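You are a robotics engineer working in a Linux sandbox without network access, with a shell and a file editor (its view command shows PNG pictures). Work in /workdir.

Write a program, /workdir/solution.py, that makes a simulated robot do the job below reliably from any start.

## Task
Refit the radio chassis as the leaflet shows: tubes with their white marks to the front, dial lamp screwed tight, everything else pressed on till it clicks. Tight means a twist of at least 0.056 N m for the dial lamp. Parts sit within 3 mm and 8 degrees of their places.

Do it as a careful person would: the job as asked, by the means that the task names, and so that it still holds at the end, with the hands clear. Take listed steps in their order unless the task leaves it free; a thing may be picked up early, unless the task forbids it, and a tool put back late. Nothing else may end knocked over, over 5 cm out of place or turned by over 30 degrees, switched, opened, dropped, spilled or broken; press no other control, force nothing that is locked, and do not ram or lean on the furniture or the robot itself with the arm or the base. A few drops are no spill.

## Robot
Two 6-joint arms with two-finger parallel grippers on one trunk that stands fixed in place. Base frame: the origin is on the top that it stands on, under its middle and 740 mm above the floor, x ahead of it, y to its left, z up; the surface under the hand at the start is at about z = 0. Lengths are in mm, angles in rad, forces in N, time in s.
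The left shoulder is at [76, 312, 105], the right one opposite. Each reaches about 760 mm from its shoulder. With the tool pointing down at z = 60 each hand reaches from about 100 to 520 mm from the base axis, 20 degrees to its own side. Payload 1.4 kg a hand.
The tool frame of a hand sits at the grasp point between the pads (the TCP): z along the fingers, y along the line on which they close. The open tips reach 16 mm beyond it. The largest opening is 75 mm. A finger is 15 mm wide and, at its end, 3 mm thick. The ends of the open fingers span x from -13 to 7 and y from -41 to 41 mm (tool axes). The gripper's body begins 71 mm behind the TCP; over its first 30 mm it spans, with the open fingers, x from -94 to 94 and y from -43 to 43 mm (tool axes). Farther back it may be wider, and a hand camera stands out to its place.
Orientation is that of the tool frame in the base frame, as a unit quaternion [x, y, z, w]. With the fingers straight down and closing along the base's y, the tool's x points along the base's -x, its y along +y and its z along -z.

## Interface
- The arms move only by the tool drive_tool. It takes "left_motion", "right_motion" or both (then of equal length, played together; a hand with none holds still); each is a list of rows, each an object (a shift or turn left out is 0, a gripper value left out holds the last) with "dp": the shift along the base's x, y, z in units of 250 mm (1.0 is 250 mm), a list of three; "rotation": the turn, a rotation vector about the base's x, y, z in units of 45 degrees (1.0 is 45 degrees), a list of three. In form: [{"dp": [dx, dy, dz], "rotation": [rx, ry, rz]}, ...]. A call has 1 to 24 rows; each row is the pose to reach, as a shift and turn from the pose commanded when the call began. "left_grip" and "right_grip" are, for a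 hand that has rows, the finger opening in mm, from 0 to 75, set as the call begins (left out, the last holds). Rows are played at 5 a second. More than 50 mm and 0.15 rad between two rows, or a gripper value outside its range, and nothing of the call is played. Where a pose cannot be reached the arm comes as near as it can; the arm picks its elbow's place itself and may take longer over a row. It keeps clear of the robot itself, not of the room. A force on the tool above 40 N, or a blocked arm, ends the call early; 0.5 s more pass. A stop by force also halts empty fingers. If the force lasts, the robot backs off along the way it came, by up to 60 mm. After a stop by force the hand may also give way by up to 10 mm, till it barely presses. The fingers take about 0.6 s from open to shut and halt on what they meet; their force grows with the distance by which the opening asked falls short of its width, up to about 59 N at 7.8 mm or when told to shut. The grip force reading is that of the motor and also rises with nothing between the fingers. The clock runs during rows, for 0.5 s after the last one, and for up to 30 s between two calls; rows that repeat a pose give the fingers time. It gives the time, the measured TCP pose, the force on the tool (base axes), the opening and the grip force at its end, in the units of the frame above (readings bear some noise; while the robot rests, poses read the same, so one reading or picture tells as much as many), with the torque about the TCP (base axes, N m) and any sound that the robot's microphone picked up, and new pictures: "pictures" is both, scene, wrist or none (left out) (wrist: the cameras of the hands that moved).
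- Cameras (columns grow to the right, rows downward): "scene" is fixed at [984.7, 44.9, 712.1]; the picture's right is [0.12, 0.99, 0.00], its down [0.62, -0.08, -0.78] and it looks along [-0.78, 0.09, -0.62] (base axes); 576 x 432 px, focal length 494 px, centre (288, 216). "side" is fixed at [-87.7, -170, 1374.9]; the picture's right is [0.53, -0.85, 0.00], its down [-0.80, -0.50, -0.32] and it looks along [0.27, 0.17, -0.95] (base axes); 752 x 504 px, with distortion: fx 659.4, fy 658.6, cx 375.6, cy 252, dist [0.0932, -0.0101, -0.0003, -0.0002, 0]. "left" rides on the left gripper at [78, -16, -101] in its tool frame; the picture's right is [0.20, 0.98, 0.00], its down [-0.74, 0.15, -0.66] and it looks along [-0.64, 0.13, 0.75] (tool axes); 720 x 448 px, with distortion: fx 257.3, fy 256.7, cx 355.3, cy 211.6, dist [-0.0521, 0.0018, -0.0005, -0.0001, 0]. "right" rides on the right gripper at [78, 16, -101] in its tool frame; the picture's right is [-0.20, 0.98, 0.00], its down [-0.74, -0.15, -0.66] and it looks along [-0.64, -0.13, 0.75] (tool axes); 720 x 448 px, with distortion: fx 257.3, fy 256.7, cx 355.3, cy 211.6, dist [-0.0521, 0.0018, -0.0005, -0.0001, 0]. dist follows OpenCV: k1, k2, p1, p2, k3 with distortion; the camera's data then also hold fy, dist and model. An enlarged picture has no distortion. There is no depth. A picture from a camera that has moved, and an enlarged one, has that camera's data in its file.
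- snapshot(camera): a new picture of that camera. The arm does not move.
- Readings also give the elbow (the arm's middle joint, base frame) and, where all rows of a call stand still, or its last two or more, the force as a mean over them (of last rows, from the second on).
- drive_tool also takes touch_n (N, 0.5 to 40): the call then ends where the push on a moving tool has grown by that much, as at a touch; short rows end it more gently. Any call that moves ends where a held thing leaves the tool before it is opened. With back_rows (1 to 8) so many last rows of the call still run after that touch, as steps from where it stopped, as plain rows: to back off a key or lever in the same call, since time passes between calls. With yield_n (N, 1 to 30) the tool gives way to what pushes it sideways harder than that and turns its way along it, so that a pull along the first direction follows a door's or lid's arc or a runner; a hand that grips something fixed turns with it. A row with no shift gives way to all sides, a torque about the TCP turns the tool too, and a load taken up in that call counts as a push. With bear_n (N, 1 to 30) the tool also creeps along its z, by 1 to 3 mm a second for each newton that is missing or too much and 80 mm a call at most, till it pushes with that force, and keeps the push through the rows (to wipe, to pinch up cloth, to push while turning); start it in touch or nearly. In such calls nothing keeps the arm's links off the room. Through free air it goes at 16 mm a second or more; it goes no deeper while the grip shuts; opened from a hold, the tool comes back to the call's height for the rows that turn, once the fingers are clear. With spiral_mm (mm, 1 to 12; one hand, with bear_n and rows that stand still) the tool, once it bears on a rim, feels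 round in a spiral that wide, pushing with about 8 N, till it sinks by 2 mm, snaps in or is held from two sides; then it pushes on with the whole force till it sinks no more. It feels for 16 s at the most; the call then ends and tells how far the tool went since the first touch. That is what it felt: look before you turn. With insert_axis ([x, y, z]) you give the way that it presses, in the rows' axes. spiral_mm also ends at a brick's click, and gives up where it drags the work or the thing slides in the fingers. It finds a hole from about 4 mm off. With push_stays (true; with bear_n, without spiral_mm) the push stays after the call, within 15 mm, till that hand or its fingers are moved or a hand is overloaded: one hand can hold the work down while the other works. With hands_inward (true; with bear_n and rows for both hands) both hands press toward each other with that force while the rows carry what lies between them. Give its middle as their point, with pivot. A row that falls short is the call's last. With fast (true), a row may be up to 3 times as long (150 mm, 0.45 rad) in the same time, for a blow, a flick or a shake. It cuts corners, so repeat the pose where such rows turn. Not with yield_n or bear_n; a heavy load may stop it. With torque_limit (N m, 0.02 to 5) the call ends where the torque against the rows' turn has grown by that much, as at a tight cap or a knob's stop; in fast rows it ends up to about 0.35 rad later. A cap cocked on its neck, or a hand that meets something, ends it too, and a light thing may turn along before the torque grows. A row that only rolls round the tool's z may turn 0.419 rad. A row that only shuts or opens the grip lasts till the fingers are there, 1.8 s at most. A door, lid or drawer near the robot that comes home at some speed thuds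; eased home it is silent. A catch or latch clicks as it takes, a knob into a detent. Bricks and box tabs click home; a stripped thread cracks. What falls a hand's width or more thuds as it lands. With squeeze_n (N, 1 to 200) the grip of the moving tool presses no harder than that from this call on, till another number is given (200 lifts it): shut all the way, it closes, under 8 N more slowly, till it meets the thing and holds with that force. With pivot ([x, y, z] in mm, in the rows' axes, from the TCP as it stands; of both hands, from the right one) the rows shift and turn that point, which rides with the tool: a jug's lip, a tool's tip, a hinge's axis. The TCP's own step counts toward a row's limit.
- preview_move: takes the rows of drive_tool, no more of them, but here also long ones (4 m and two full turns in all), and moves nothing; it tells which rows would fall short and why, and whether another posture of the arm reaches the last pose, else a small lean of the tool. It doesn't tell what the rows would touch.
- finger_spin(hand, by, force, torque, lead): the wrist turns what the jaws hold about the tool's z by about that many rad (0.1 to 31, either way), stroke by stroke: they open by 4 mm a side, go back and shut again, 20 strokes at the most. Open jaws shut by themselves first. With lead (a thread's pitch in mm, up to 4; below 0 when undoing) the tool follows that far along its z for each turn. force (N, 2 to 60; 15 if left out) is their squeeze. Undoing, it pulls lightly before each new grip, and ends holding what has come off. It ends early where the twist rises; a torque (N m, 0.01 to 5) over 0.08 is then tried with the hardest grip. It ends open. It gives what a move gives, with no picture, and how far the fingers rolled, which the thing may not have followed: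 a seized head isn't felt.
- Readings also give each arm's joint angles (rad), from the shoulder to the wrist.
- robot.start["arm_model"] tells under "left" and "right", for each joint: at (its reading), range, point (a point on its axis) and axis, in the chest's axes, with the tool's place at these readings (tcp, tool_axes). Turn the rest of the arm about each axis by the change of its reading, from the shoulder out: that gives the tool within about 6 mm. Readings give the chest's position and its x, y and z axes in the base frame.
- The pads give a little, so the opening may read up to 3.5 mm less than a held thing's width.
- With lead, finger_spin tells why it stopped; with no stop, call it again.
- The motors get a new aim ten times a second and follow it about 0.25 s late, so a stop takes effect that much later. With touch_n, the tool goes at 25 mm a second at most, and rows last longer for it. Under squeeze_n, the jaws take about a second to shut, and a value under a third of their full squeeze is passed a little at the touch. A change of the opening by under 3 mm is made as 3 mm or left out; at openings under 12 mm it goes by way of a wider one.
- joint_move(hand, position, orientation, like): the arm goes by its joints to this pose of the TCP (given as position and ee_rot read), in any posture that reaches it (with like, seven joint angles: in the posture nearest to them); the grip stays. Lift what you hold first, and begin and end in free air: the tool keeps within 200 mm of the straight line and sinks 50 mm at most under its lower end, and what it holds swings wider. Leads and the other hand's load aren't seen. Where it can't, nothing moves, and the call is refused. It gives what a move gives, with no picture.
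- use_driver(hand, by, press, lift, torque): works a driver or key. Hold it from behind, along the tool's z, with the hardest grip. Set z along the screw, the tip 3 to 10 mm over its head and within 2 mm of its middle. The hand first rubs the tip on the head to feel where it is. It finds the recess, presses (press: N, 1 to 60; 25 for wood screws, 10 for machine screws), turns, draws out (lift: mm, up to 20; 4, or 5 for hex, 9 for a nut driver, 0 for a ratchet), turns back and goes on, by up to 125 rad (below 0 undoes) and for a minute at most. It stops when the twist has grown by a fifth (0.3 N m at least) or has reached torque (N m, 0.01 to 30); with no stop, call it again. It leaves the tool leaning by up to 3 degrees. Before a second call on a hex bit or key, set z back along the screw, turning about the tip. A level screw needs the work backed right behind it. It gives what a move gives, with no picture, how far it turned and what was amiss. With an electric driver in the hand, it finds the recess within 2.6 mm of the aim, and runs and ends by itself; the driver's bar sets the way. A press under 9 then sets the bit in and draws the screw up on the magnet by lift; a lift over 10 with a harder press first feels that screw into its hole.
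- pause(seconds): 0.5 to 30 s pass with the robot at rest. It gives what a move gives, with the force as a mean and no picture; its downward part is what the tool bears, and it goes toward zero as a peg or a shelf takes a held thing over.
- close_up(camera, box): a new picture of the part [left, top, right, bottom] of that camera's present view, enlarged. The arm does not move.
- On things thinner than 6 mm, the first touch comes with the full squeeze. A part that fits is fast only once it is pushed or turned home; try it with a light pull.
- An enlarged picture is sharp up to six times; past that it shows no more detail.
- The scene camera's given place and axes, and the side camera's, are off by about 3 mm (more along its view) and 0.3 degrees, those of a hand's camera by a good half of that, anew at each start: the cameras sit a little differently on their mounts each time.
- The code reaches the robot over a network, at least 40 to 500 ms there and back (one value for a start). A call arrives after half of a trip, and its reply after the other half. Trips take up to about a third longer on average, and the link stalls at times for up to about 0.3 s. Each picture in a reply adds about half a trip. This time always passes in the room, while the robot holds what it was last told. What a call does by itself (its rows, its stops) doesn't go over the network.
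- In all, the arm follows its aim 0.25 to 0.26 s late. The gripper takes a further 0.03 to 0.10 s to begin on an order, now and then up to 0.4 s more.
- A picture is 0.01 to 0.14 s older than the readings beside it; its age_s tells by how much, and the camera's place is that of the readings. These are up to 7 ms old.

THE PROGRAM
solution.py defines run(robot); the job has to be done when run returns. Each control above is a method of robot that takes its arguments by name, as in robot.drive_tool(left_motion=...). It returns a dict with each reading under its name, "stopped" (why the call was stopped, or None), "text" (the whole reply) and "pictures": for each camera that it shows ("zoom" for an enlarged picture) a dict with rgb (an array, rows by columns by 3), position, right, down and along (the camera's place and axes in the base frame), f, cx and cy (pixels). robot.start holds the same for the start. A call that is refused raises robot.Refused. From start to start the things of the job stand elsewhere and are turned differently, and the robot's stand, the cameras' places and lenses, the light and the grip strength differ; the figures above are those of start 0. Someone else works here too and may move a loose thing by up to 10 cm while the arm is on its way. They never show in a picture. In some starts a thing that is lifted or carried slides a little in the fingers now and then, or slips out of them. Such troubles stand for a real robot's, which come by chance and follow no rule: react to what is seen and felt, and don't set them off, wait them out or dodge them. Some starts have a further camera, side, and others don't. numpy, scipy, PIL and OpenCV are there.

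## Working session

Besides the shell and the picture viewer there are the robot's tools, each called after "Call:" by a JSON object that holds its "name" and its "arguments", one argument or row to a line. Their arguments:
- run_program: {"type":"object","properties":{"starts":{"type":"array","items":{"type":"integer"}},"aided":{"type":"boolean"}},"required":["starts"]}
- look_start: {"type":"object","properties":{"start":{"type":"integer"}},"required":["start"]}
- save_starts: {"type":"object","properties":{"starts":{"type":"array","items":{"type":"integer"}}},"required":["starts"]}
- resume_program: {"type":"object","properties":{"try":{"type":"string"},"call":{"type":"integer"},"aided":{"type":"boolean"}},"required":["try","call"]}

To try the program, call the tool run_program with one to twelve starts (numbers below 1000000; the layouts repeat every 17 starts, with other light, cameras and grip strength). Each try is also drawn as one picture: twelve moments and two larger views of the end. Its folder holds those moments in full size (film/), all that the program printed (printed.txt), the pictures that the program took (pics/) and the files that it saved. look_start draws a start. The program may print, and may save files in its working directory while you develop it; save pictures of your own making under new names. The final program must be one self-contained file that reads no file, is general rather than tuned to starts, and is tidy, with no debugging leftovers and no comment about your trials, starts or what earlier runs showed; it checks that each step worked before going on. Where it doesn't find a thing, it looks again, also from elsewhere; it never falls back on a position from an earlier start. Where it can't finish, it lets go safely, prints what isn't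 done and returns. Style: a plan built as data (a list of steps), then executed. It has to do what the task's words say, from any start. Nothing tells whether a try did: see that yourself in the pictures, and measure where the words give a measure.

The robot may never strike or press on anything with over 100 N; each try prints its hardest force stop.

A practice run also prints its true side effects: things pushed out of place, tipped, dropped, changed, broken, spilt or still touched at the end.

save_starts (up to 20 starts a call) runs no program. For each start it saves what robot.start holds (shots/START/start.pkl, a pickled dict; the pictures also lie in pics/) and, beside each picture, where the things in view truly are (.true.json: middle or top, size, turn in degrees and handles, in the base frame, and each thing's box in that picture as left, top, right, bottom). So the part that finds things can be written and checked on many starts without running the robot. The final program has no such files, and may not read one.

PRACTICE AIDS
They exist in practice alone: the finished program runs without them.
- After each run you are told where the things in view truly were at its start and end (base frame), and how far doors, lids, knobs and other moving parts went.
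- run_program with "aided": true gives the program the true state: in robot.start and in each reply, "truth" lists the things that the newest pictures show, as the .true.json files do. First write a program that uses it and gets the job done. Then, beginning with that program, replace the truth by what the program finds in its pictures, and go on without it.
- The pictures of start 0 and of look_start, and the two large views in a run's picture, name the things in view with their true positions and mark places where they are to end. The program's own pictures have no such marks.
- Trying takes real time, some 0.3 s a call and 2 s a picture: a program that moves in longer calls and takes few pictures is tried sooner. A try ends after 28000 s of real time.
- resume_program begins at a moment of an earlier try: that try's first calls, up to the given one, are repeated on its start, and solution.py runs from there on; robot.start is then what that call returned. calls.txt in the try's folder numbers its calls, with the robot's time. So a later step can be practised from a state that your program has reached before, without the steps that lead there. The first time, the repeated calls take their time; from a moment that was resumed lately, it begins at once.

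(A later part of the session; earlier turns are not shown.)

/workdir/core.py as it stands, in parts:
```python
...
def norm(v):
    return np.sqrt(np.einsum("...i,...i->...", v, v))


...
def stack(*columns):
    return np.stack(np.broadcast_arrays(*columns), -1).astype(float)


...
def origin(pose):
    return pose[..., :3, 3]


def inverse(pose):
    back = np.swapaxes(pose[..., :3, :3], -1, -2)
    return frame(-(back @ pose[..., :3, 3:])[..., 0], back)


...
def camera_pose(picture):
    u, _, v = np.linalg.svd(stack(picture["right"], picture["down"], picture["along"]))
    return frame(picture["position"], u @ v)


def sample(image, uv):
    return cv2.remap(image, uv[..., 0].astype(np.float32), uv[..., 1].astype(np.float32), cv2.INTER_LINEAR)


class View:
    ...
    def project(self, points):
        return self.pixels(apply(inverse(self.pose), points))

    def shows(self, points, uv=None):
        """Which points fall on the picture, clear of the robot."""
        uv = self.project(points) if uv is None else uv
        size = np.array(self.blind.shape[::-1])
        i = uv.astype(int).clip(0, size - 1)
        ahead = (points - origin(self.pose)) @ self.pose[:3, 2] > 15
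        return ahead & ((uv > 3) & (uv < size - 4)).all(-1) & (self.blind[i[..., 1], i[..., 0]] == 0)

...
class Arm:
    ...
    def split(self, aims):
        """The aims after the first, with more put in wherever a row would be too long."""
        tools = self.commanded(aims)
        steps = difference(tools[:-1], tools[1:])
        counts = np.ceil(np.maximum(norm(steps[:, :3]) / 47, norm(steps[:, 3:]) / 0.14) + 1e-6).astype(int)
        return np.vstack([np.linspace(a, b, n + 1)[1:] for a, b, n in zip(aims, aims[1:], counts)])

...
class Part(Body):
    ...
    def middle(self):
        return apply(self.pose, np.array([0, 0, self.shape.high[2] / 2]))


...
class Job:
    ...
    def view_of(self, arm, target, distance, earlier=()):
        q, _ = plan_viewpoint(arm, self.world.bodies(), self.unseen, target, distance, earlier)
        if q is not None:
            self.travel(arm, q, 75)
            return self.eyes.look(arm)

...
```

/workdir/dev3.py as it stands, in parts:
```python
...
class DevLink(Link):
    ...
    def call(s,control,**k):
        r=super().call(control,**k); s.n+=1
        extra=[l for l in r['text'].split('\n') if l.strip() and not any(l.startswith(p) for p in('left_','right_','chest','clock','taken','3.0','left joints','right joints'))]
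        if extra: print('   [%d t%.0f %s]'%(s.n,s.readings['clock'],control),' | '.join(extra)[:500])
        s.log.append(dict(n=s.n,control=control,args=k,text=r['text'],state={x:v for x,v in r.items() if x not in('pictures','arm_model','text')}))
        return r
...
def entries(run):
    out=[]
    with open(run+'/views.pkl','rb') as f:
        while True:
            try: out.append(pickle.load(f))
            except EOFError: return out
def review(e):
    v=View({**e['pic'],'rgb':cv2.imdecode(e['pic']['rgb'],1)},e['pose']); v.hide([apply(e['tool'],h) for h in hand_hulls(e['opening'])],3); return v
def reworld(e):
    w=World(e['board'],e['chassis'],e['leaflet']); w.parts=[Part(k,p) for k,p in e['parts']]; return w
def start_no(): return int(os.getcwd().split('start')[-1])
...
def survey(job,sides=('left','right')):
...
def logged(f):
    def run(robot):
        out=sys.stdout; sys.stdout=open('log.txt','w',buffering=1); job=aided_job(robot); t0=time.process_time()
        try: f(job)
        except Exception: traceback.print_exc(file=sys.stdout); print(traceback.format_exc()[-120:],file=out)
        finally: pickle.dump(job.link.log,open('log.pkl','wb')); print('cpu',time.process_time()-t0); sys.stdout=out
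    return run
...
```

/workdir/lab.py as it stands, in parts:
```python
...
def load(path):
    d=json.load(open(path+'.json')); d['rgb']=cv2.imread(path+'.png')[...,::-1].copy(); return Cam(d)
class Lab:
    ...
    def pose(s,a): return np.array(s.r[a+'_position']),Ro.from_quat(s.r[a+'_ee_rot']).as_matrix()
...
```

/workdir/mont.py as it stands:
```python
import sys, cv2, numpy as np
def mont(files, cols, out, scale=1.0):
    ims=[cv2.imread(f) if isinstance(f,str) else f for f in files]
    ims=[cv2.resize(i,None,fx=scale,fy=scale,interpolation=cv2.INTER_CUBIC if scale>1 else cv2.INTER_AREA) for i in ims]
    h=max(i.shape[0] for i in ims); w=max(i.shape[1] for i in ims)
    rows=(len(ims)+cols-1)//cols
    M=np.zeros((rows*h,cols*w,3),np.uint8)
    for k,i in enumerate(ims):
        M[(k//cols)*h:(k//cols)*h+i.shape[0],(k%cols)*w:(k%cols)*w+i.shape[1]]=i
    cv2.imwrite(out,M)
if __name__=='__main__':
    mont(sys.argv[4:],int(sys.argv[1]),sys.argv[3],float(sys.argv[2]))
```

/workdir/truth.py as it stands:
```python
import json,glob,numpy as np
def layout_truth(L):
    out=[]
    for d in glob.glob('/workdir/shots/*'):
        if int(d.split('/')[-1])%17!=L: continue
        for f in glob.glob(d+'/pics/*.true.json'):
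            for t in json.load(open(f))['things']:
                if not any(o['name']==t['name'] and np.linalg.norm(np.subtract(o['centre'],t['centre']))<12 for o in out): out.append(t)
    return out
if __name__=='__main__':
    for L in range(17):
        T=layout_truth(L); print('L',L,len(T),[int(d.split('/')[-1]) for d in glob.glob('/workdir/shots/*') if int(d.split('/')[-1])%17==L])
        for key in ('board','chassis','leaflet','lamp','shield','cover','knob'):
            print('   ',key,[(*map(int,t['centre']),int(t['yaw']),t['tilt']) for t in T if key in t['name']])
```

View /workdir/v/a.png

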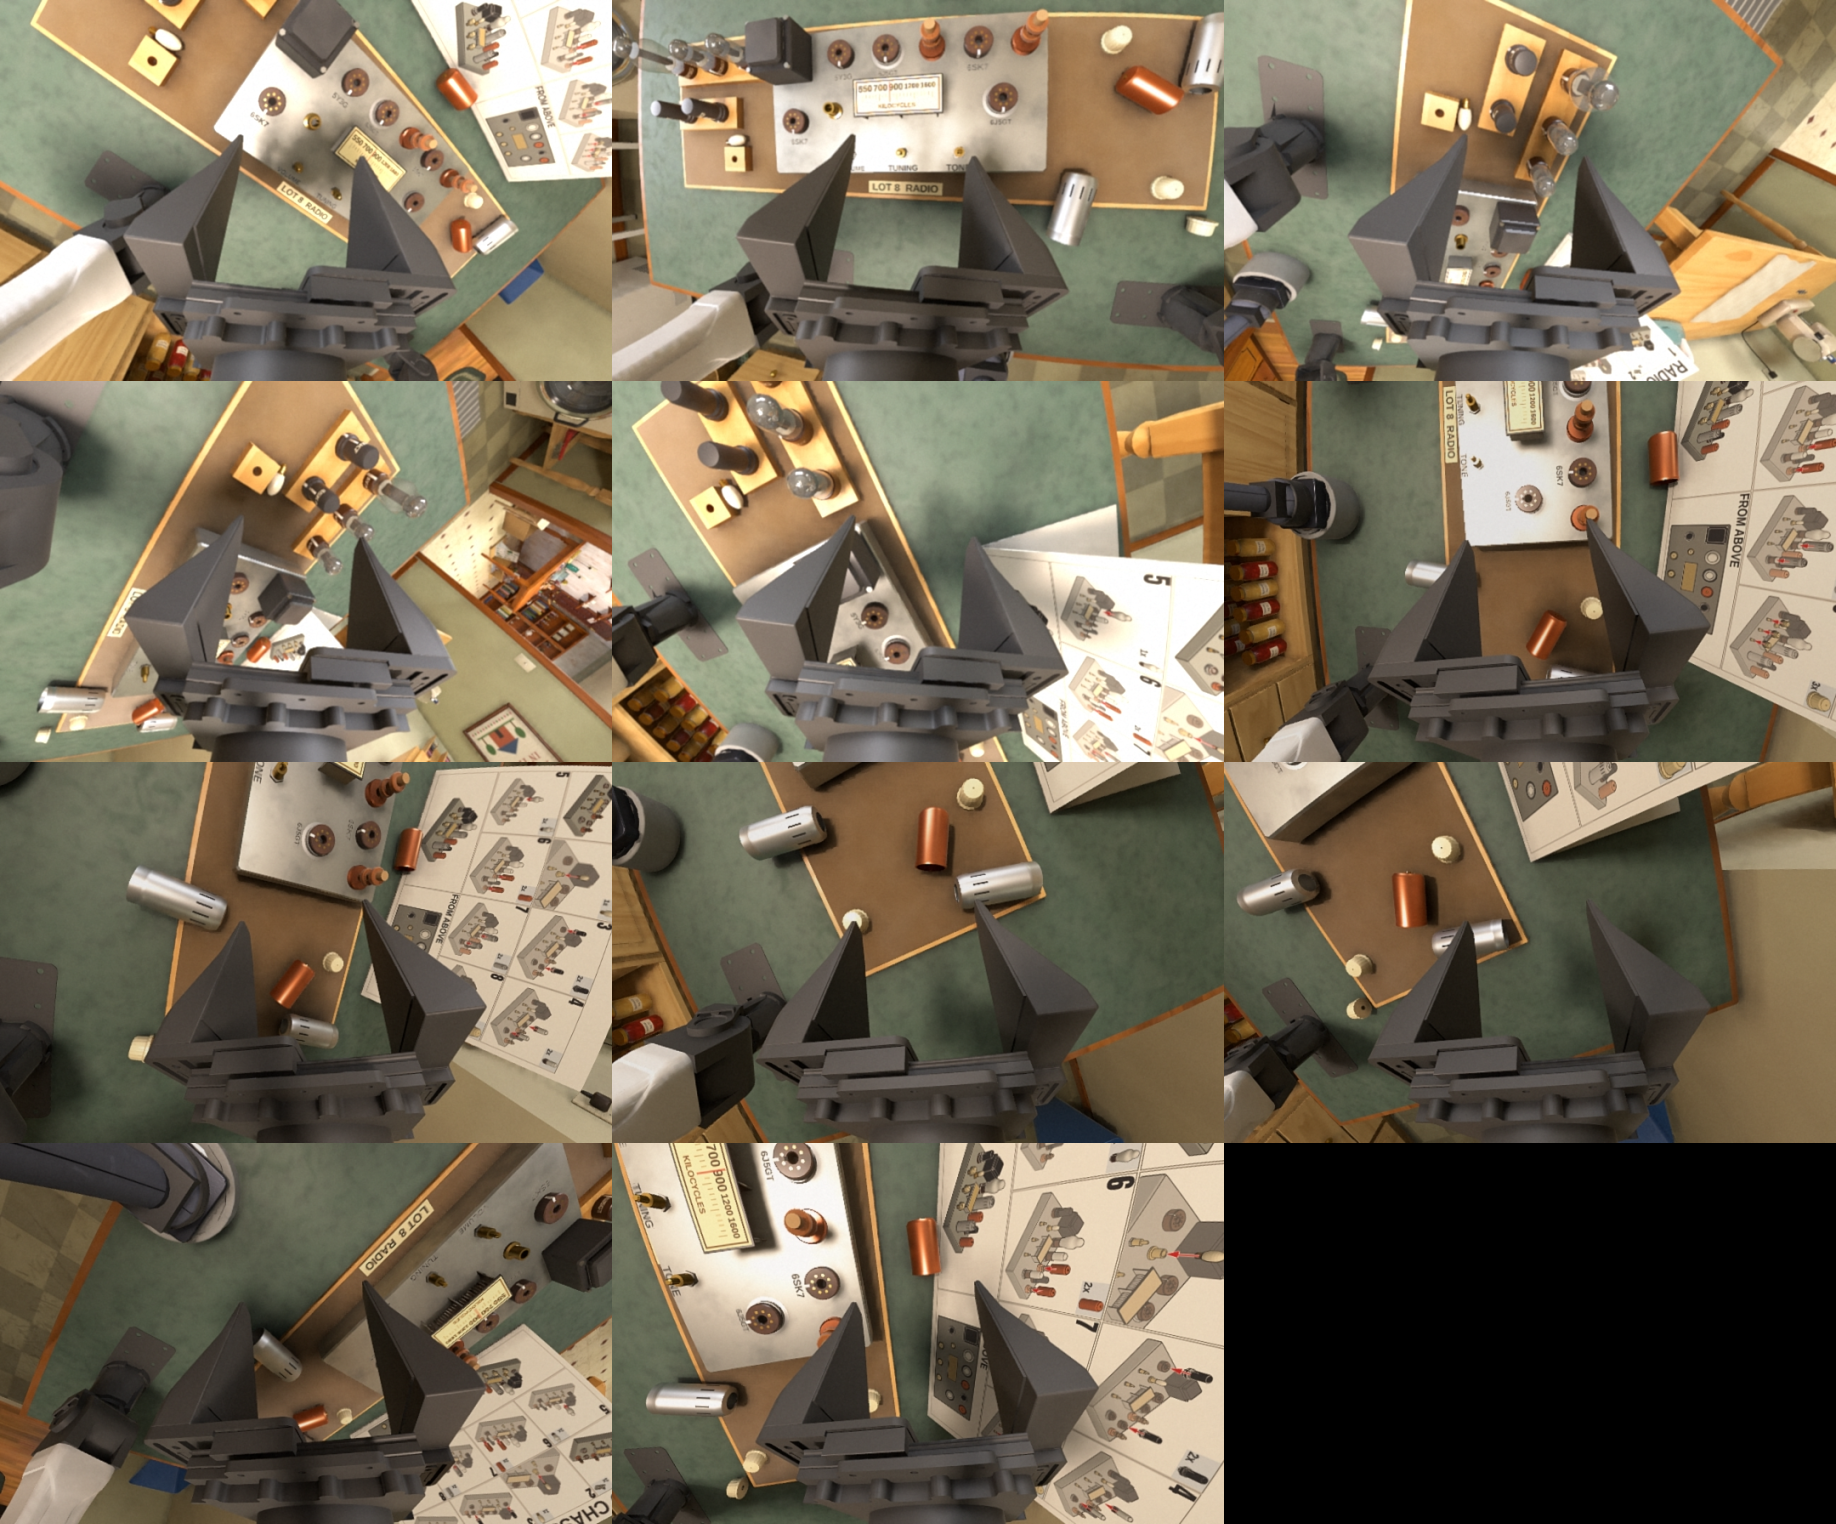

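```bash
cd /workdir; cat > t30.py <<'E'
from dev3 import *
import sys
ims=[]
for S in range(12):
    E=entries('runs/012_start%d'%S); V=[review(e) for e in E]; w=reworld(E[-1])
    x,y=np.meshgrid(np.arange(740,-20,-2.),np.arange(700,-620,-2.),indexing='ij'); P=stack(x,y,20)
    C=[]
    for v in V:
        uv=v.project(P); ok=v.shows(P,uv); c=sample(v.rgb,uv).astype(np.float32); c[~ok]=np.nan; C.append(c)
    M=np.nan_to_num(np.nanmedian(np.array(C),0)).astype(np.uint8)
    ims.append(M[...,::-1].copy())
mont(ims,3,'v/a.png',1)
E
python3 t30.py 2>&1 | grep -v Warn
```

```text
  M=np.nan_to_num(np.nanmedian(np.array(C),0)).astype(np.uint8)
```

View /workdir/v/a.png

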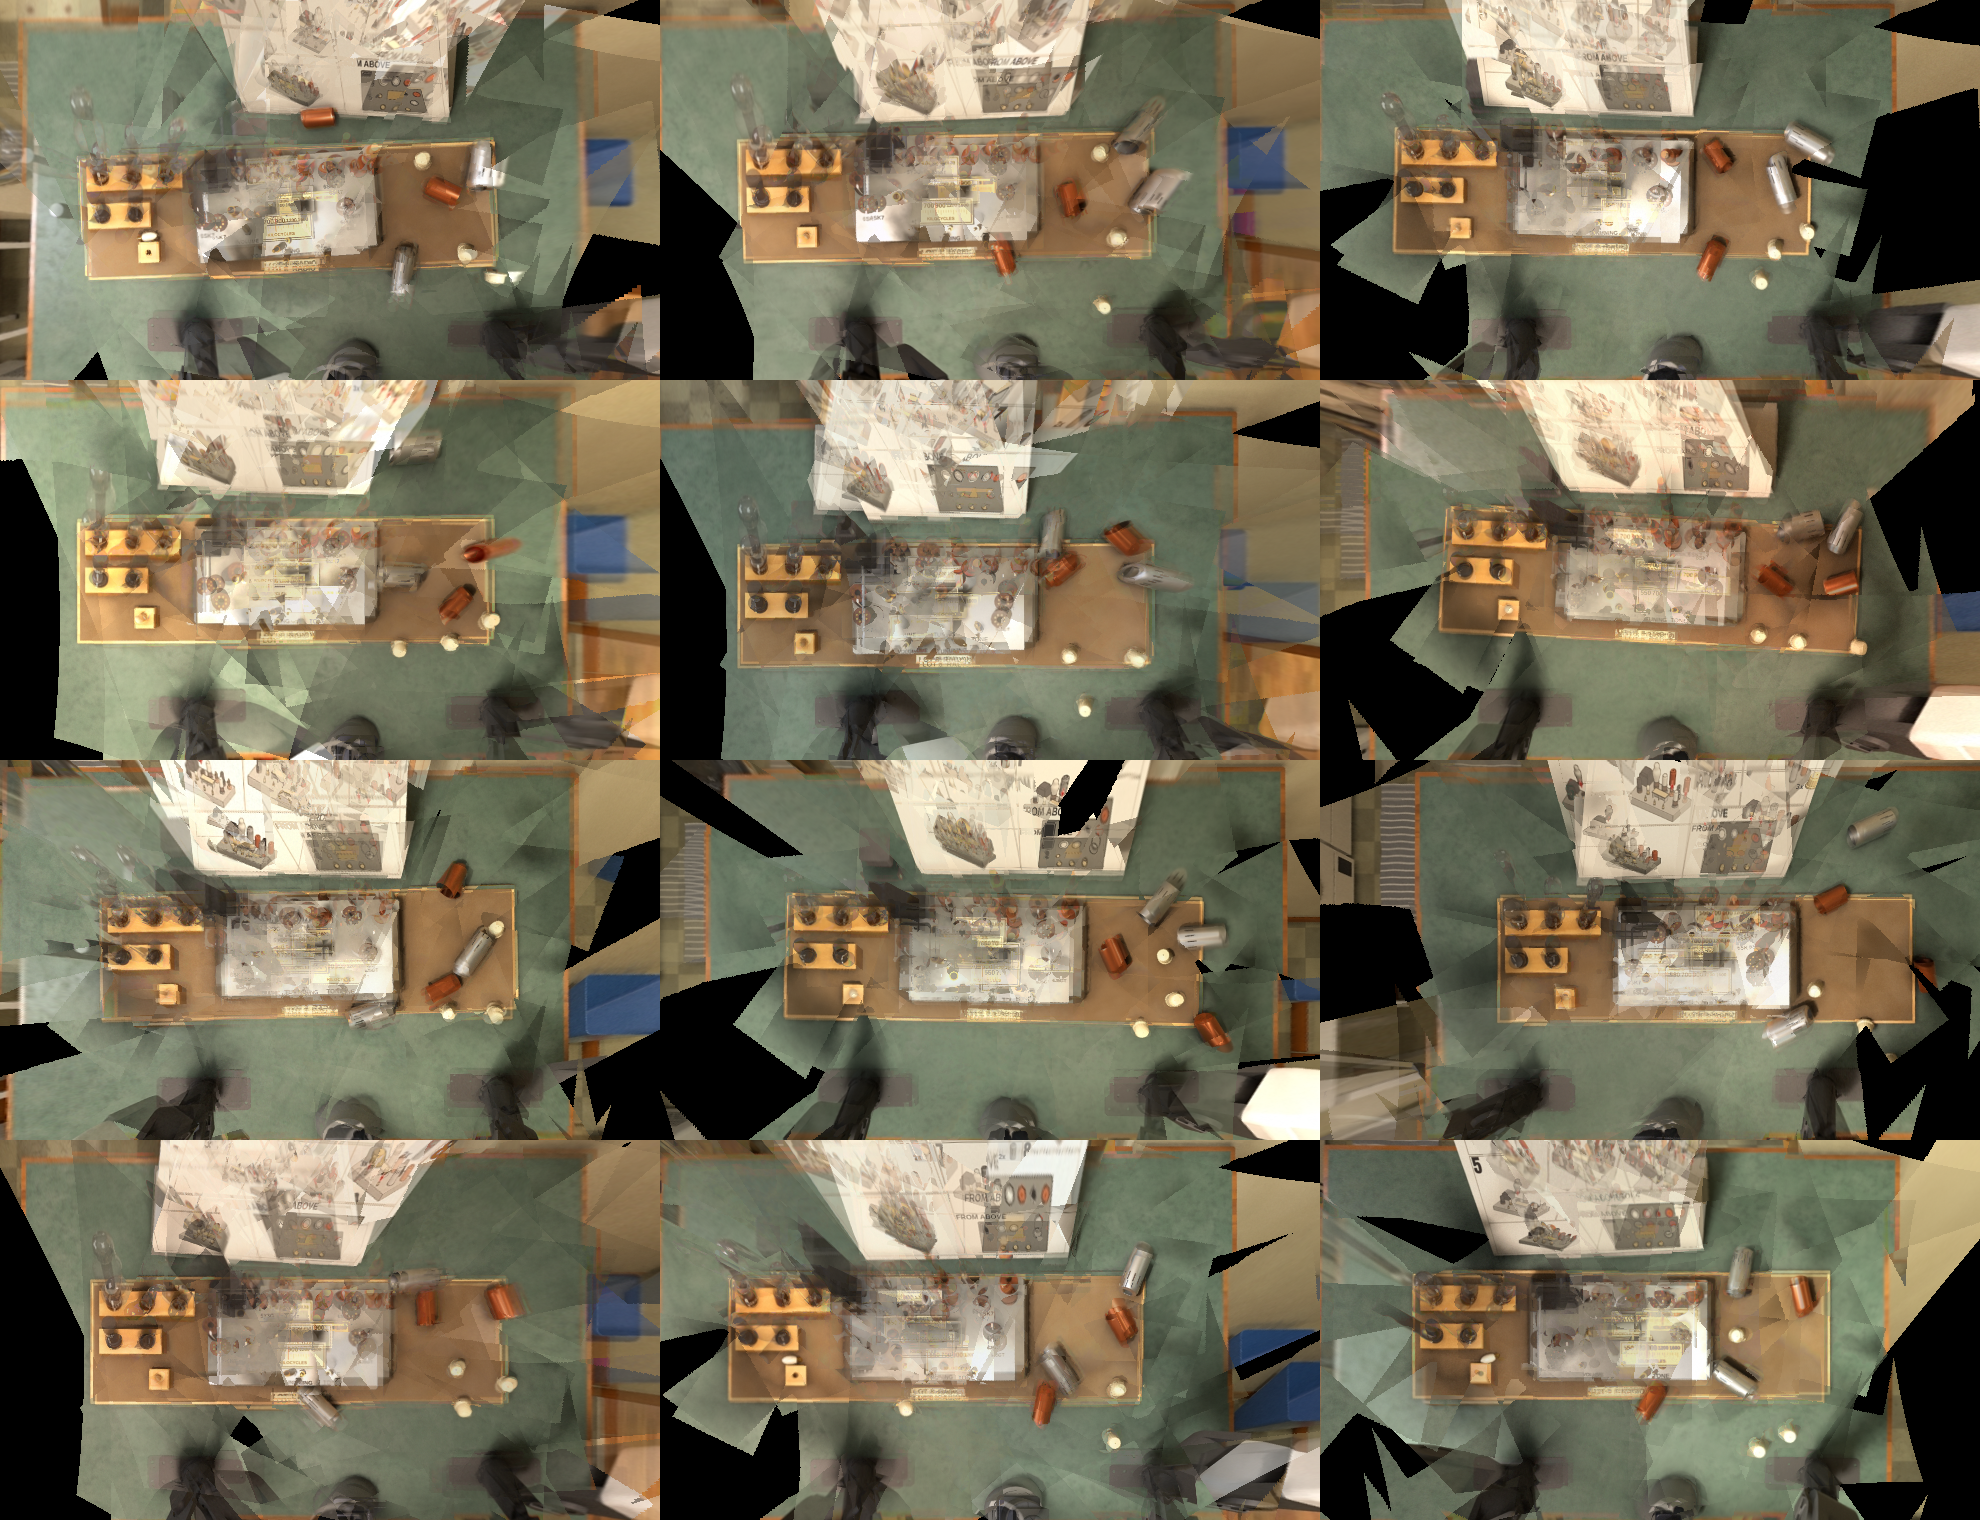

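```bash
cd /workdir; ls shots | tr '\n' ' '; python3 - <<'E'
from dev3 import *
ims=[cv2.imread(d+'/pics/000_scene.png') for d in sorted(glob.glob('shots/*'),key=lambda d:int(d.split('/')[-1]))]
mont(ims[:36],6,'v/a.png',0.5)
E
cat refine.py; python3 -c "
from truth import *
for t in layout_truth(0): print(t)"
```

```text
0 1 10 100 1000 1002 1003 101 102 103 11 12 13 14 16 17 18 2 3 4 5 54321 54322 54323 54324 6 7 777777 777778 777779 777780 8 9 "Per-edge offsets of a shape, from registered views."
import core
from dev import *
def groups(shape):
    C=shape.creases; g=[0]
    for i in range(1,len(C)):
        straight=np.allclose(C[i,1],C[i-1,1]); d=C[i,0]-C[i-1,0]
        same=abs(d[2])<1e-6 and norm(d)<14 and (norm(np.cross(d,C[i,1]))<1e-6 if straight else abs(d@(C[i,1]-C[i-1,1]))<1e-6 and C[i,1]@C[i-1,1]>.75)
        g.append(g[-1]+(not same))
    w=np.arange(len(shape.walls))//1+g[-1]+1
    return np.r_[g,w,w]
def offsets(items,reach=3.,show=True):
    "items: (view, body, others)"
    shape=items[0][1].shape; g=groups(shape); R=[]; nc=len(shape.creases)
    for v,b,others in items:
        P,T,f=shape.edges(origin(inverse(b.pose)@v.pose)); N=np.zeros_like(P); N[:nc]=np.cross(T[:nc],[0,0,1]); W=np.vstack([shape.walls]*2)
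        N[nc:,:2]=unit(P[nc:,:2]-W[:,:2]); Pw=apply(b.pose,P); f[f]=v.sees(Pw[f],[b,*others])
        if f.sum()<3: continue
        uv,n=v.normals(Pw[f],rotate(b.pose,T[f])); J=stack(*[((v.project(Pw[f]+.01*d)-uv)*n).sum(1)*100 for d in (rotate(b.pose,N[f]),b.pose[:3,2])])
        J[np.flatnonzero(f)>=nc,1]=0
        R.append((g[f],J,*v.edge_peaks(uv,n,10)))
    G,J,D,S=(np.concatenate(c) for c in zip(*R)); res={}
    for k in np.unique(G):
        m=G==k; j,d,s=J[m],D[m],S[m]; i=np.flatnonzero(g==k)
        a,b=grid(np.arange(-reach,reach+.01,.1),np.arange(-reach,reach+.01,.2) if i[0]<nc else [0.]); ab=np.c_[a,b]
        sel=np.random.default_rng(0).permutation(len(j))[:300]; j,d,s=j[sel],d[sel],s[sel]; o=np.argsort(-s,1)[:,:4]; d=np.take_along_axis(d,o,1); s=np.take_along_axis(s,o,1)
        sc=(s*np.exp(-.5*((d-(ab@j.T)[...,None])/.5)**2)).max(-1).mean(-1); z=sc[norm(ab).argmin()]; best=(sc-.002*norm(ab)**2).argmax()
        if i[0]<nc:
            P=shape.creases[i,0]; c=P.mean(0); straight=np.allclose(shape.creases[i[0],1],shape.creases[i[-1],1])
            name='line mid %s out %s'%(c,np.cross(shape.creases[i[0],1],[0,0,1])[:2]) if straight else 'ring %s r %.1f'%(c,norm(P[0]-c))
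        else: w=shape.walls[i[0]-nc]; name='wall z %.1f r %.1f'%(w[3],w[2])
        res[name]=(ab[best],z,sc[best],m.sum())
        if show: print('  ',name,'->',ab[best],'score %.2f->%.2f n%d'%(z,sc[best],m.sum()))
    return res
if __name__=='__main__':
    E=[review(e) for e in pickle.load(open('cal.pkl','rb'))]
    offsets([(v,W[0],W[1:]+P) for v,W,P in E],4)
{'name': 'radio chassis', 'centre': [329.0, 128.0, 57.0], 'size': [360.0, 190.0, 96.0], 'yaw': -86.0, 'tilt': 0, 'foot_top_z': [9.0, 105.0], 'box': [240, 148, 434, 275]}
{'name': 'large glass tube', 'centre': [382.0, 497.0, 67.0], 'size': [44.0, 44.0, 110.0], 'yaw': -88.0, 'tilt': 0, 'foot_top_z': [12.0, 122.0], 'box': [145, 128, 179, 157]}
{'name': 'small glass tube', 'centre': [385.0, 432.0, 53.0], 'size': [32.0, 32.0, 83.0], 'yaw': -68.0, 'tilt': 0, 'foot_top_z': [12.0, 95.0], 'box': [185, 141, 210, 167]}
{'name': 'small glass tube', 'centre': [387.0, 368.0, 53.0], 'size': [32.0, 32.0, 83.0], 'yaw': -103.0, 'tilt': 0, 'foot_top_z': [12.0, 95.0], 'box': [217, 147, 241, 172]}
{'name': 'black metal tube', 'centre': [307.0, 495.0, 44.0], 'size': [32.0, 32.0, 64.0], 'yaw': -113.0, 'tilt': 0, 'foot_top_z': [12.0, 76.0], 'box': [145, 173, 156, 188]}
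{'name': 'black metal tube', 'centre': [310.0, 430.0, 44.0], 'size': [32.0, 32.0, 64.0], 'yaw': -78.0, 'tilt': 0, 'foot_top_z': [12.0, 76.0], 'box': [178, 179, 202, 202]}
{'name': 'silver tube shield', 'centre': [202.0, -103.0, 28.0], 'size': [40.0, 40.0, 89.0], 'yaw': 85.0, 'tilt': 89, 'foot_top_z': [3.0, 54.0], 'box': [422, 276, 455, 325]}
{'name': 'silver tube shield', 'centre': [403.0, -254.0, 29.0], 'size': [40.0, 40.0, 89.0], 'yaw': 79.0, 'tilt': 90, 'foot_top_z': [6.0, 52.0], 'box': [516, 195, 546, 242]}
{'name': 'copper coil cover', 'centre': [506.0, 66.0, 18.0], 'size': [37.0, 37.0, 62.0], 'yaw': 6.0, 'tilt': 90, 'foot_top_z': [-8.0, 44.0], 'box': [372, 134, 403, 155]}
{'name': 'copper coil cover', 'centre': [357.0, -179.0, 27.0], 'size': [37.0, 37.0, 62.0], 'yaw': -25.0, 'tilt': 90, 'foot_top_z': [5.0, 50.0], 'box': [474, 219, 509, 250]}
{'name': 'cream knob', 'centre': [421.0, -144.0, 19.0], 'size': [30.0, 30.0, 20.0], 'yaw': -178.0, 'tilt': 0, 'foot_top_z': [9.0, 30.0], 'box': [469, 195, 485, 211]}
{'name': 'cream knob', 'centre': [186.0, -289.0, 13.0], 'size': [30.0, 30.0, 20.0], 'yaw': 97.0, 'tilt': 94, 'foot_top_z': [-7.0, 34.0], 'box': [523, 323, 540, 336]}
{'name': 'cream knob', 'centre': [235.0, -230.0, 19.0], 'size': [30.0, 30.0, 20.0], 'yaw': 77.0, 'tilt': 0, 'foot_top_z': [9.0, 30.0], 'box': [495, 291, 512, 307]}
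{'name': 'dial lamp', 'centre': [266.0, 408.0, 17.0], 'size': [17.0, 17.0, 41.0], 'yaw': 30.0, 'tilt': 85, 'foot_top_z': [5.0, 29.0], 'box': [189, 213, 209, 221]}
{'name': 'brown felt board', 'centre': [321.0, 125.0, 13.0], 'size': [840.0, 260.0, 25.0], 'yaw': -88.0, 'tilt': 0, 'foot_top_z': [0.0, 25.0], 'box': [133, 129, 550, 321]}
{'name': 'radio leaflet', 'centre': [617.0, 8.0, 133.0], 'size': [420.0, 193.0, 265.0], 'yaw': -93.0, 'tilt': 0, 'foot_top_z': [0.0, 265.0], 'box': [317, -5, 570, 170]}
```

View /workdir/v/a.png

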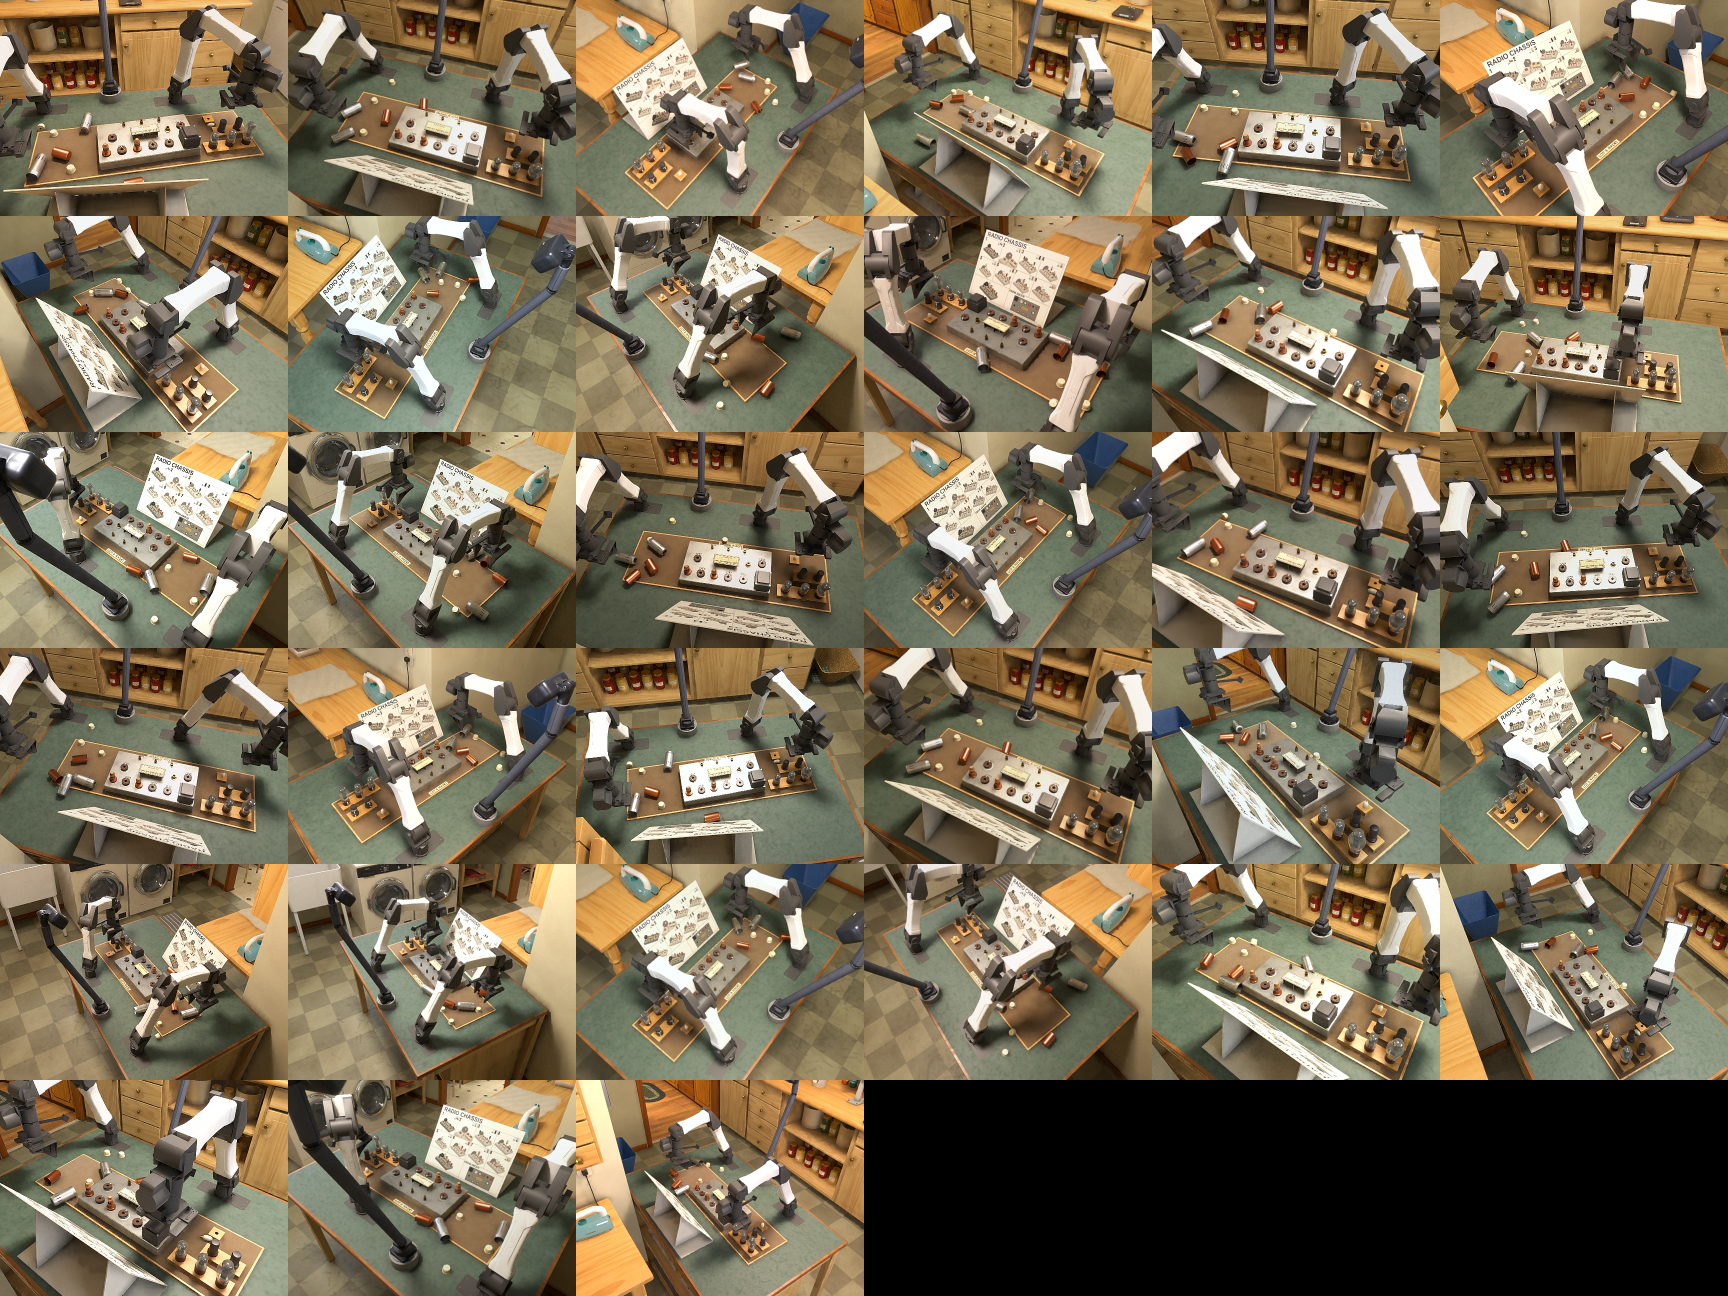

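```bash
cd /workdir; cat >> dev3.py <<'E'
def zoom_view(job,arm,view,point,half,name):
    u=view.project(np.array(point,float)); h=half*view.focal[0]/norm(point-origin(view.pose))
    box=[int(max(0,u[0]-h*1.3)),int(max(0,u[1]-h)),int(min(720,u[0]+h*1.3)),int(min(448,u[1]+h))]
    base=camera_pose(job.link.readings['pictures'][arm.side]); pics=job.link.readings['pictures']
    z=job.link.call('close_up',camera=arm.side,box=box)['pictures']['zoom']; job.link.readings['pictures']=pics
    with open('zooms.pkl','ab') as f: pickle.dump(dict(name=name,pic=z,pose=view.pose@inverse(base)@camera_pose(z),truth=job.link.readings.get('truth')),f)
def zooms(run):
    out=[]
    with open(run+'/zooms.pkl','rb') as f:
        while True:
            try: out.append(pickle.load(f))
            except EOFError: return out
E
cat > solution.py <<'E'
import sys,os; sys.path.insert(0,'/workdir')
from dev3 import *
def go(job):
    S=start_no(); survey(job,('right',)); a=job.arms[1]
    kinds={0:['knob'],17:['shield'],34:['cover'],2:['cover','shield']}[S]
    for i,p in enumerate(job.world.parts):
        if p.kind in kinds and p.middle[1]<0:
            eyes=[]
            for k in range(4 if S!=2 else 2):
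                v=job.view_of(a,p.middle,200,eyes)
                if v is None: continue
                eyes.append(origin(v.pose)); zoom_view(job,a,v,p.middle,{'knob':24,'cover':42,'shield':55}[p.kind],'%s%d'%(p.kind,i))
run=logged(go)
E
```

```text
(no output)
```

Call:
{"name": "run_program", "arguments": {
  "starts": [0,17,34,2],
  "aided": true
}}

```text
start 0: the program ran to its end; ended at 70 s after 49 calls; force stops 0; side effects: none; picture: runs/015_start0/film.png
truly, at the start (base frame, mm): radio chassis middle [328.0, 129.0, 57.0], turned -86.0 degrees; large glass tube middle [382.0, 497.0, 67.0], turned -88.0 degrees; small glass tube middle [385.0, 432.0, 53.0], turned -68.0 degrees; small glass tube middle [387.0, 368.0, 53.0], turned -103.0 degrees; black metal tube middle [307.0, 495.0, 44.0], turned -113.0 degrees; black metal tube middle [310.0, 430.0, 44.0], turned -78.0 degrees; silver tube shield middle [202.0, -103.0, 28.0], turned 85.0 degrees; silver tube shield middle [403.0, -254.0, 29.0], turned 79.0 degrees; copper coil cover middle [506.0, 66.0, 18.0], turned 6.0 degrees; copper coil cover middle [357.0, -179.0, 27.0], turned -25.0 degrees; cream knob middle [421.0, -144.0, 19.0], turned -178.0 degrees; cream knob middle [186.0, -289.0, 13.0], turned 97.0 degrees; cream knob middle [235.0, -230.0, 19.0], turned 77.0 degrees; dial lamp middle [266.0, 408.0, 17.0], turned 30.0 degrees; brown felt board middle [321.0, 125.0, 13.0], turned -88.0 degrees; radio leaflet middle [617.0, 8.0, 133.0], turned -93.0 degrees
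truly, at the end (base frame, mm): radio chassis middle [328.0, 129.0, 57.0], turned -86.0 degrees; large glass tube middle [382.0, 497.0, 67.0], turned -88.0 degrees; small glass tube middle [385.0, 432.0, 53.0], turned -68.0 degrees; small glass tube middle [387.0, 368.0, 53.0], turned -103.0 degrees; black metal tube middle [307.0, 495.0, 44.0], turned -113.0 degrees; black metal tube middle [310.0, 430.0, 44.0], turned -78.0 degrees; silver tube shield middle [202.0, -103.0, 28.0], turned 85.0 degrees; silver tube shield middle [403.0, -254.0, 29.0], turned 79.0 degrees; copper coil cover middle [506.0, 66.0, 18.0], turned 6.0 degrees; copper coil cover middle [357.0, -179.0, 27.0], turned -25.0 degrees; cream knob middle [421.0, -144.0, 19.0], turned -178.0 degrees; cream knob middle [186.0, -289.0, 13.0], turned 97.0 degrees; cream knob middle [235.0, -230.0, 19.0], turned 77.0 degrees; dial lamp middle [266.0, 408.0, 17.0], turned 30.0 degrees; brown felt board middle [321.0, 125.0, 13.0], turned -88.0 degrees

start 17: the program ran to its end; ended at 62 s after 37 calls; force stops 0; side effects: none; picture: runs/015_start17/film.png
truly, at the start (base frame, mm): radio chassis middle [328.0, 129.0, 57.0], turned -86.0 degrees; large glass tube middle [382.0, 497.0, 67.0], turned -88.0 degrees; small glass tube middle [385.0, 432.0, 53.0], turned -68.0 degrees; small glass tube middle [387.0, 368.0, 53.0], turned -103.0 degrees; black metal tube middle [307.0, 495.0, 44.0], turned -113.0 degrees; black metal tube middle [310.0, 430.0, 44.0], turned -78.0 degrees; silver tube shield middle [202.0, -103.0, 28.0], turned 85.0 degrees; silver tube shield middle [403.0, -254.0, 29.0], turned 79.0 degrees; copper coil cover middle [506.0, 66.0, 18.0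], turned 6.0 degrees; copper coil cover middle [357.0, -179.0, 27.0], turned -25.0 degrees; cream knob middle [421.0, -144.0, 19.0], turned -178.0 degrees; cream knob middle [186.0, -289.0, 13.0], turned 97.0 degrees; cream knob middle [235.0, -230.0, 19.0], turned 77.0 degrees; dial lamp middle [266.0, 408.0, 17.0], turned 30.0 degrees; brown felt board middle [321.0, 125.0, 13.0], turned -88.0 degrees; radio leaflet middle [617.0, 8.0, 133.0], turned -93.0 degrees
truly, at the end (base frame, mm): radio chassis middle [328.0, 129.0, 57.0], turned -86.0 degrees; large glass tube middle [382.0, 497.0, 67.0], turned -88.0 degrees; small glass tube middle [385.0, 432.0, 53.0], turned -68.0 degrees; small glass tube middle [387.0, 368.0, 53.0], turned -103.0 degrees; black metal tube middle [307.0, 495.0, 44.0], turned -113.0 degrees; black metal tube middle [310.0, 430.0, 44.0], turned -78.0 degrees; silver tube shield middle [202.0, -103.0, 28.0], turned 85.0 degrees; silver tube shield middle [403.0, -254.0, 29.0], turned 79.0 degrees; copper coil cover middle [506.0, 66.0, 18.0], turned 6.0 degrees; copper coil cover middle [357.0, -179.0, 27.0], turned -25.0 degrees; cream knob middle [421.0, -144.0, 19.0], turned -178.0 degrees; cream knob middle [186.0, -289.0, 13.0], turned 97.0 degrees; cream knob middle [235.0, -230.0, 19.0], turned 77.0 degrees; dial lamp middle [266.0, 408.0, 17.0], turned 30.0 degrees; radio leaflet middle [617.0, 8.0, 133.0], turned -93.0 degrees; brown felt board middle [321.0, 125.0, 13.0], turned -88.0 degrees

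start 34: the program ran to its end; ended at 36 s after 25 calls; force stops 0; side effects: none; picture: runs/015_start34/film.png
truly, at the start (base frame, mm): radio chassis middle [330.0, 128.0, 57.0], turned -86.0 degrees; large glass tube middle [382.0, 497.0, 67.0], turned -88.0 degrees; small glass tube middle [385.0, 432.0, 53.0], turned -68.0 degrees; small glass tube middle [387.0, 368.0, 53.0], turned -103.0 degrees; black metal tube middle [307.0, 495.0, 44.0], turned -113.0 degrees; black metal tube middle [310.0, 430.0, 44.0], turned -78.0 degrees; silver tube shield middle [202.0, -103.0, 28.0], turned 85.0 degrees; silver tube shield middle [403.0, -254.0, 29.0], turned 79.0 degrees; copper coil cover middle [506.0, 66.0, 18.0], turned 6.0 degrees; copper coil cover middle [357.0, -179.0, 27.0], turned -25.0 degrees; cream knob middle [421.0, -144.0, 19.0], turned -178.0 degrees; cream knob middle [186.0, -289.0, 13.0], turned 97.0 degrees; cream knob middle [235.0, -230.0, 19.0], turned 77.0 degrees; dial lamp middle [266.0, 408.0, 17.0], turned 30.0 degrees; brown felt board middle [321.0, 125.0, 13.0], turned -88.0 degrees; radio leaflet middle [617.0, 8.0, 133.0], turned -93.0 degrees
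truly, at the end (base frame, mm): radio chassis middle [330.0, 128.0, 57.0], turned -86.0 degrees; large glass tube middle [382.0, 497.0, 67.0], turned -88.0 degrees; small glass tube middle [385.0, 432.0, 53.0], turned -68.0 degrees; small glass tube middle [387.0, 368.0, 53.0], turned -103.0 degrees; black metal tube middle [307.0, 495.0, 44.0], turned -113.0 degrees; black metal tube middle [310.0, 430.0, 44.0], turned -78.0 degrees; silver tube shield middle [202.0, -103.0, 28.0], turned 85.0 degrees; silver tube shield middle [403.0, -254.0, 29.0], turned 79.0 degrees; copper coil cover middle [506.0, 66.0, 18.0], turned 6.0 degrees; copper coil cover middle [357.0, -179.0, 27.0], turned -25.0 degrees; cream knob middle [421.0, -144.0, 19.0], turned -178.0 degrees; cream knob middle [186.0, -289.0, 13.0], turned 97.0 degrees; cream knob middle [235.0, -230.0, 19.0], turned 77.0 degrees; dial lamp middle [266.0, 408.0, 17.0], turned 30.0 degrees; radio leaflet middle [617.0, 8.0, 133.0], turned -93.0 degrees; brown felt board middle [321.0, 125.0, 13.0], turned -88.0 degrees

start 2: the program ran to its end; ended at 49 s after 37 calls; force stops 0; side effects: none; picture: runs/015_start2/film.png
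truly, at the start (base frame, mm): radio chassis middle [367.0, 138.0, 57.0], turned -91.0 degrees; large glass tube middle [439.0, 506.0, 67.0], turned -91.0 degrees; small glass tube middle [437.0, 441.0, 53.0], turned -71.0 degrees; small glass tube middle [436.0, 376.0, 53.0], turned -106.0 degrees; black metal tube middle [364.0, 508.0, 44.0], turned -116.0 degrees; black metal tube middle [362.0, 443.0, 44.0], turned -81.0 degrees; silver tube shield middle [375.0, -220.0, 29.0], turned 108.0 degrees; silver tube shield middle [450.0, -273.0, 28.0], turned 150.0 degrees; copper coil cover middle [425.0, -94.0, 27.0], turned 126.0 degrees; copper coil cover middle [225.0, -81.0, 27.0], turned 69.0 degrees; cream knob middle [273.0, -274.0, 19.0], turned 101.0 degrees; cream knob middle [170.0, -181.0, 10.0], turned 56.0 degrees; cream knob middle [237.0, -208.0, 19.0], turned 177.0 degrees; dial lamp middle [287.0, 420.0, 33.0], turned -91.0 degrees; brown felt board middle [355.0, 138.0, 13.0], turned -91.0 degrees; radio leaflet middle [618.0, 159.0, 133.0], turned -93.0 degrees
truly, at the end (base frame, mm): radio chassis middle [367.0, 138.0, 57.0], turned -91.0 degrees; large glass tube middle [439.0, 506.0, 67.0], turned -91.0 degrees; small glass tube middle [437.0, 441.0, 53.0], turned -71.0 degrees; small glass tube middle [436.0, 376.0, 53.0], turned -106.0 degrees; black metal tube middle [364.0, 508.0, 44.0], turned -116.0 degrees; black metal tube middle [362.0, 443.0, 44.0], turned -81.0 degrees; silver tube shield middle [375.0, -220.0, 29.0], turned 108.0 degrees; silver tube shield middle [450.0, -273.0, 28.0], turned 150.0 degrees; copper coil cover middle [425.0, -94.0, 27.0], turned 126.0 degrees; copper coil cover middle [225.0, -81.0, 27.0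], turned 69.0 degrees; cream knob middle [273.0, -274.0, 19.0], turned 101.0 degrees; cream knob middle [170.0, -181.0, 10.0], turned 56.0 degrees; cream knob middle [237.0, -208.0, 19.0], turned 177.0 degrees; dial lamp middle [287.0, 420.0, 33.0], turned -91.0 degrees; brown felt board middle [355.0, 138.0, 13.0], turned -91.0 degrees; radio leaflet middle [618.0, 159.0, 133.0], turned -93.0 degrees
```

```bash
cd /workdir; python3 - <<'E'
from dev3 import *
ims=[]
for S in (0,17,34,2):
    for z in zooms('runs/015_start%d'%S):
        im=z['pic']['rgb'][...,::-1].copy(); print(S,z['name'],im.shape,round(z['pic']['f']))
        im=cv2.resize(im,(380,int(380*im.shape[0]/im.shape[1])),interpolation=cv2.INTER_AREA)[:300]; ims.append(im)
mont(ims,5,'v/a.png',1)
E
```

```text
0 knob9 (450, 720, 3) 1824
0 knob9 (450, 720, 3) 1824
0 knob9 (450, 720, 3) 1824
0 knob9 (450, 720, 3) 1824
0 knob10 (450, 720, 3) 1852
0 knob10 (450, 720, 3) 1852
0 knob10 (450, 720, 3) 1846
0 knob10 (450, 720, 3) 1821
0 knob11 (450, 720, 3) 1821
0 knob11 (450, 720, 3) 1852
0 knob11 (450, 720, 3) 1821
0 knob11 (450, 720, 3) 1849
17 shield5 (450, 720, 3) 787
17 shield5 (450, 720, 3) 805
17 shield5 (450, 720, 3) 789
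17 shield5 (450, 720, 3) 770
17 shield6 (450, 720, 3) 794
17 shield6 (450, 720, 3) 800
17 shield6 (450, 720, 3) 782
17 shield6 (450, 720, 3) 787
34 cover8 (450, 720, 3) 1033
34 cover8 (450, 720, 3) 1052
34 cover8 (450, 720, 3) 1053
34 cover8 (450, 720, 3) 1029
2 shield5 (450, 720, 3) 788
2 shield5 (450, 720, 3) 789
2 shield6 (450, 720, 3) 787
2 shield6 (450, 720, 3) 805
2 cover7 (450, 720, 3) 1050
2 cover7 (450, 720, 3) 1040
2 cover8 (450, 720, 3) 1031
2 cover8 (450, 720, 3) 1050
```

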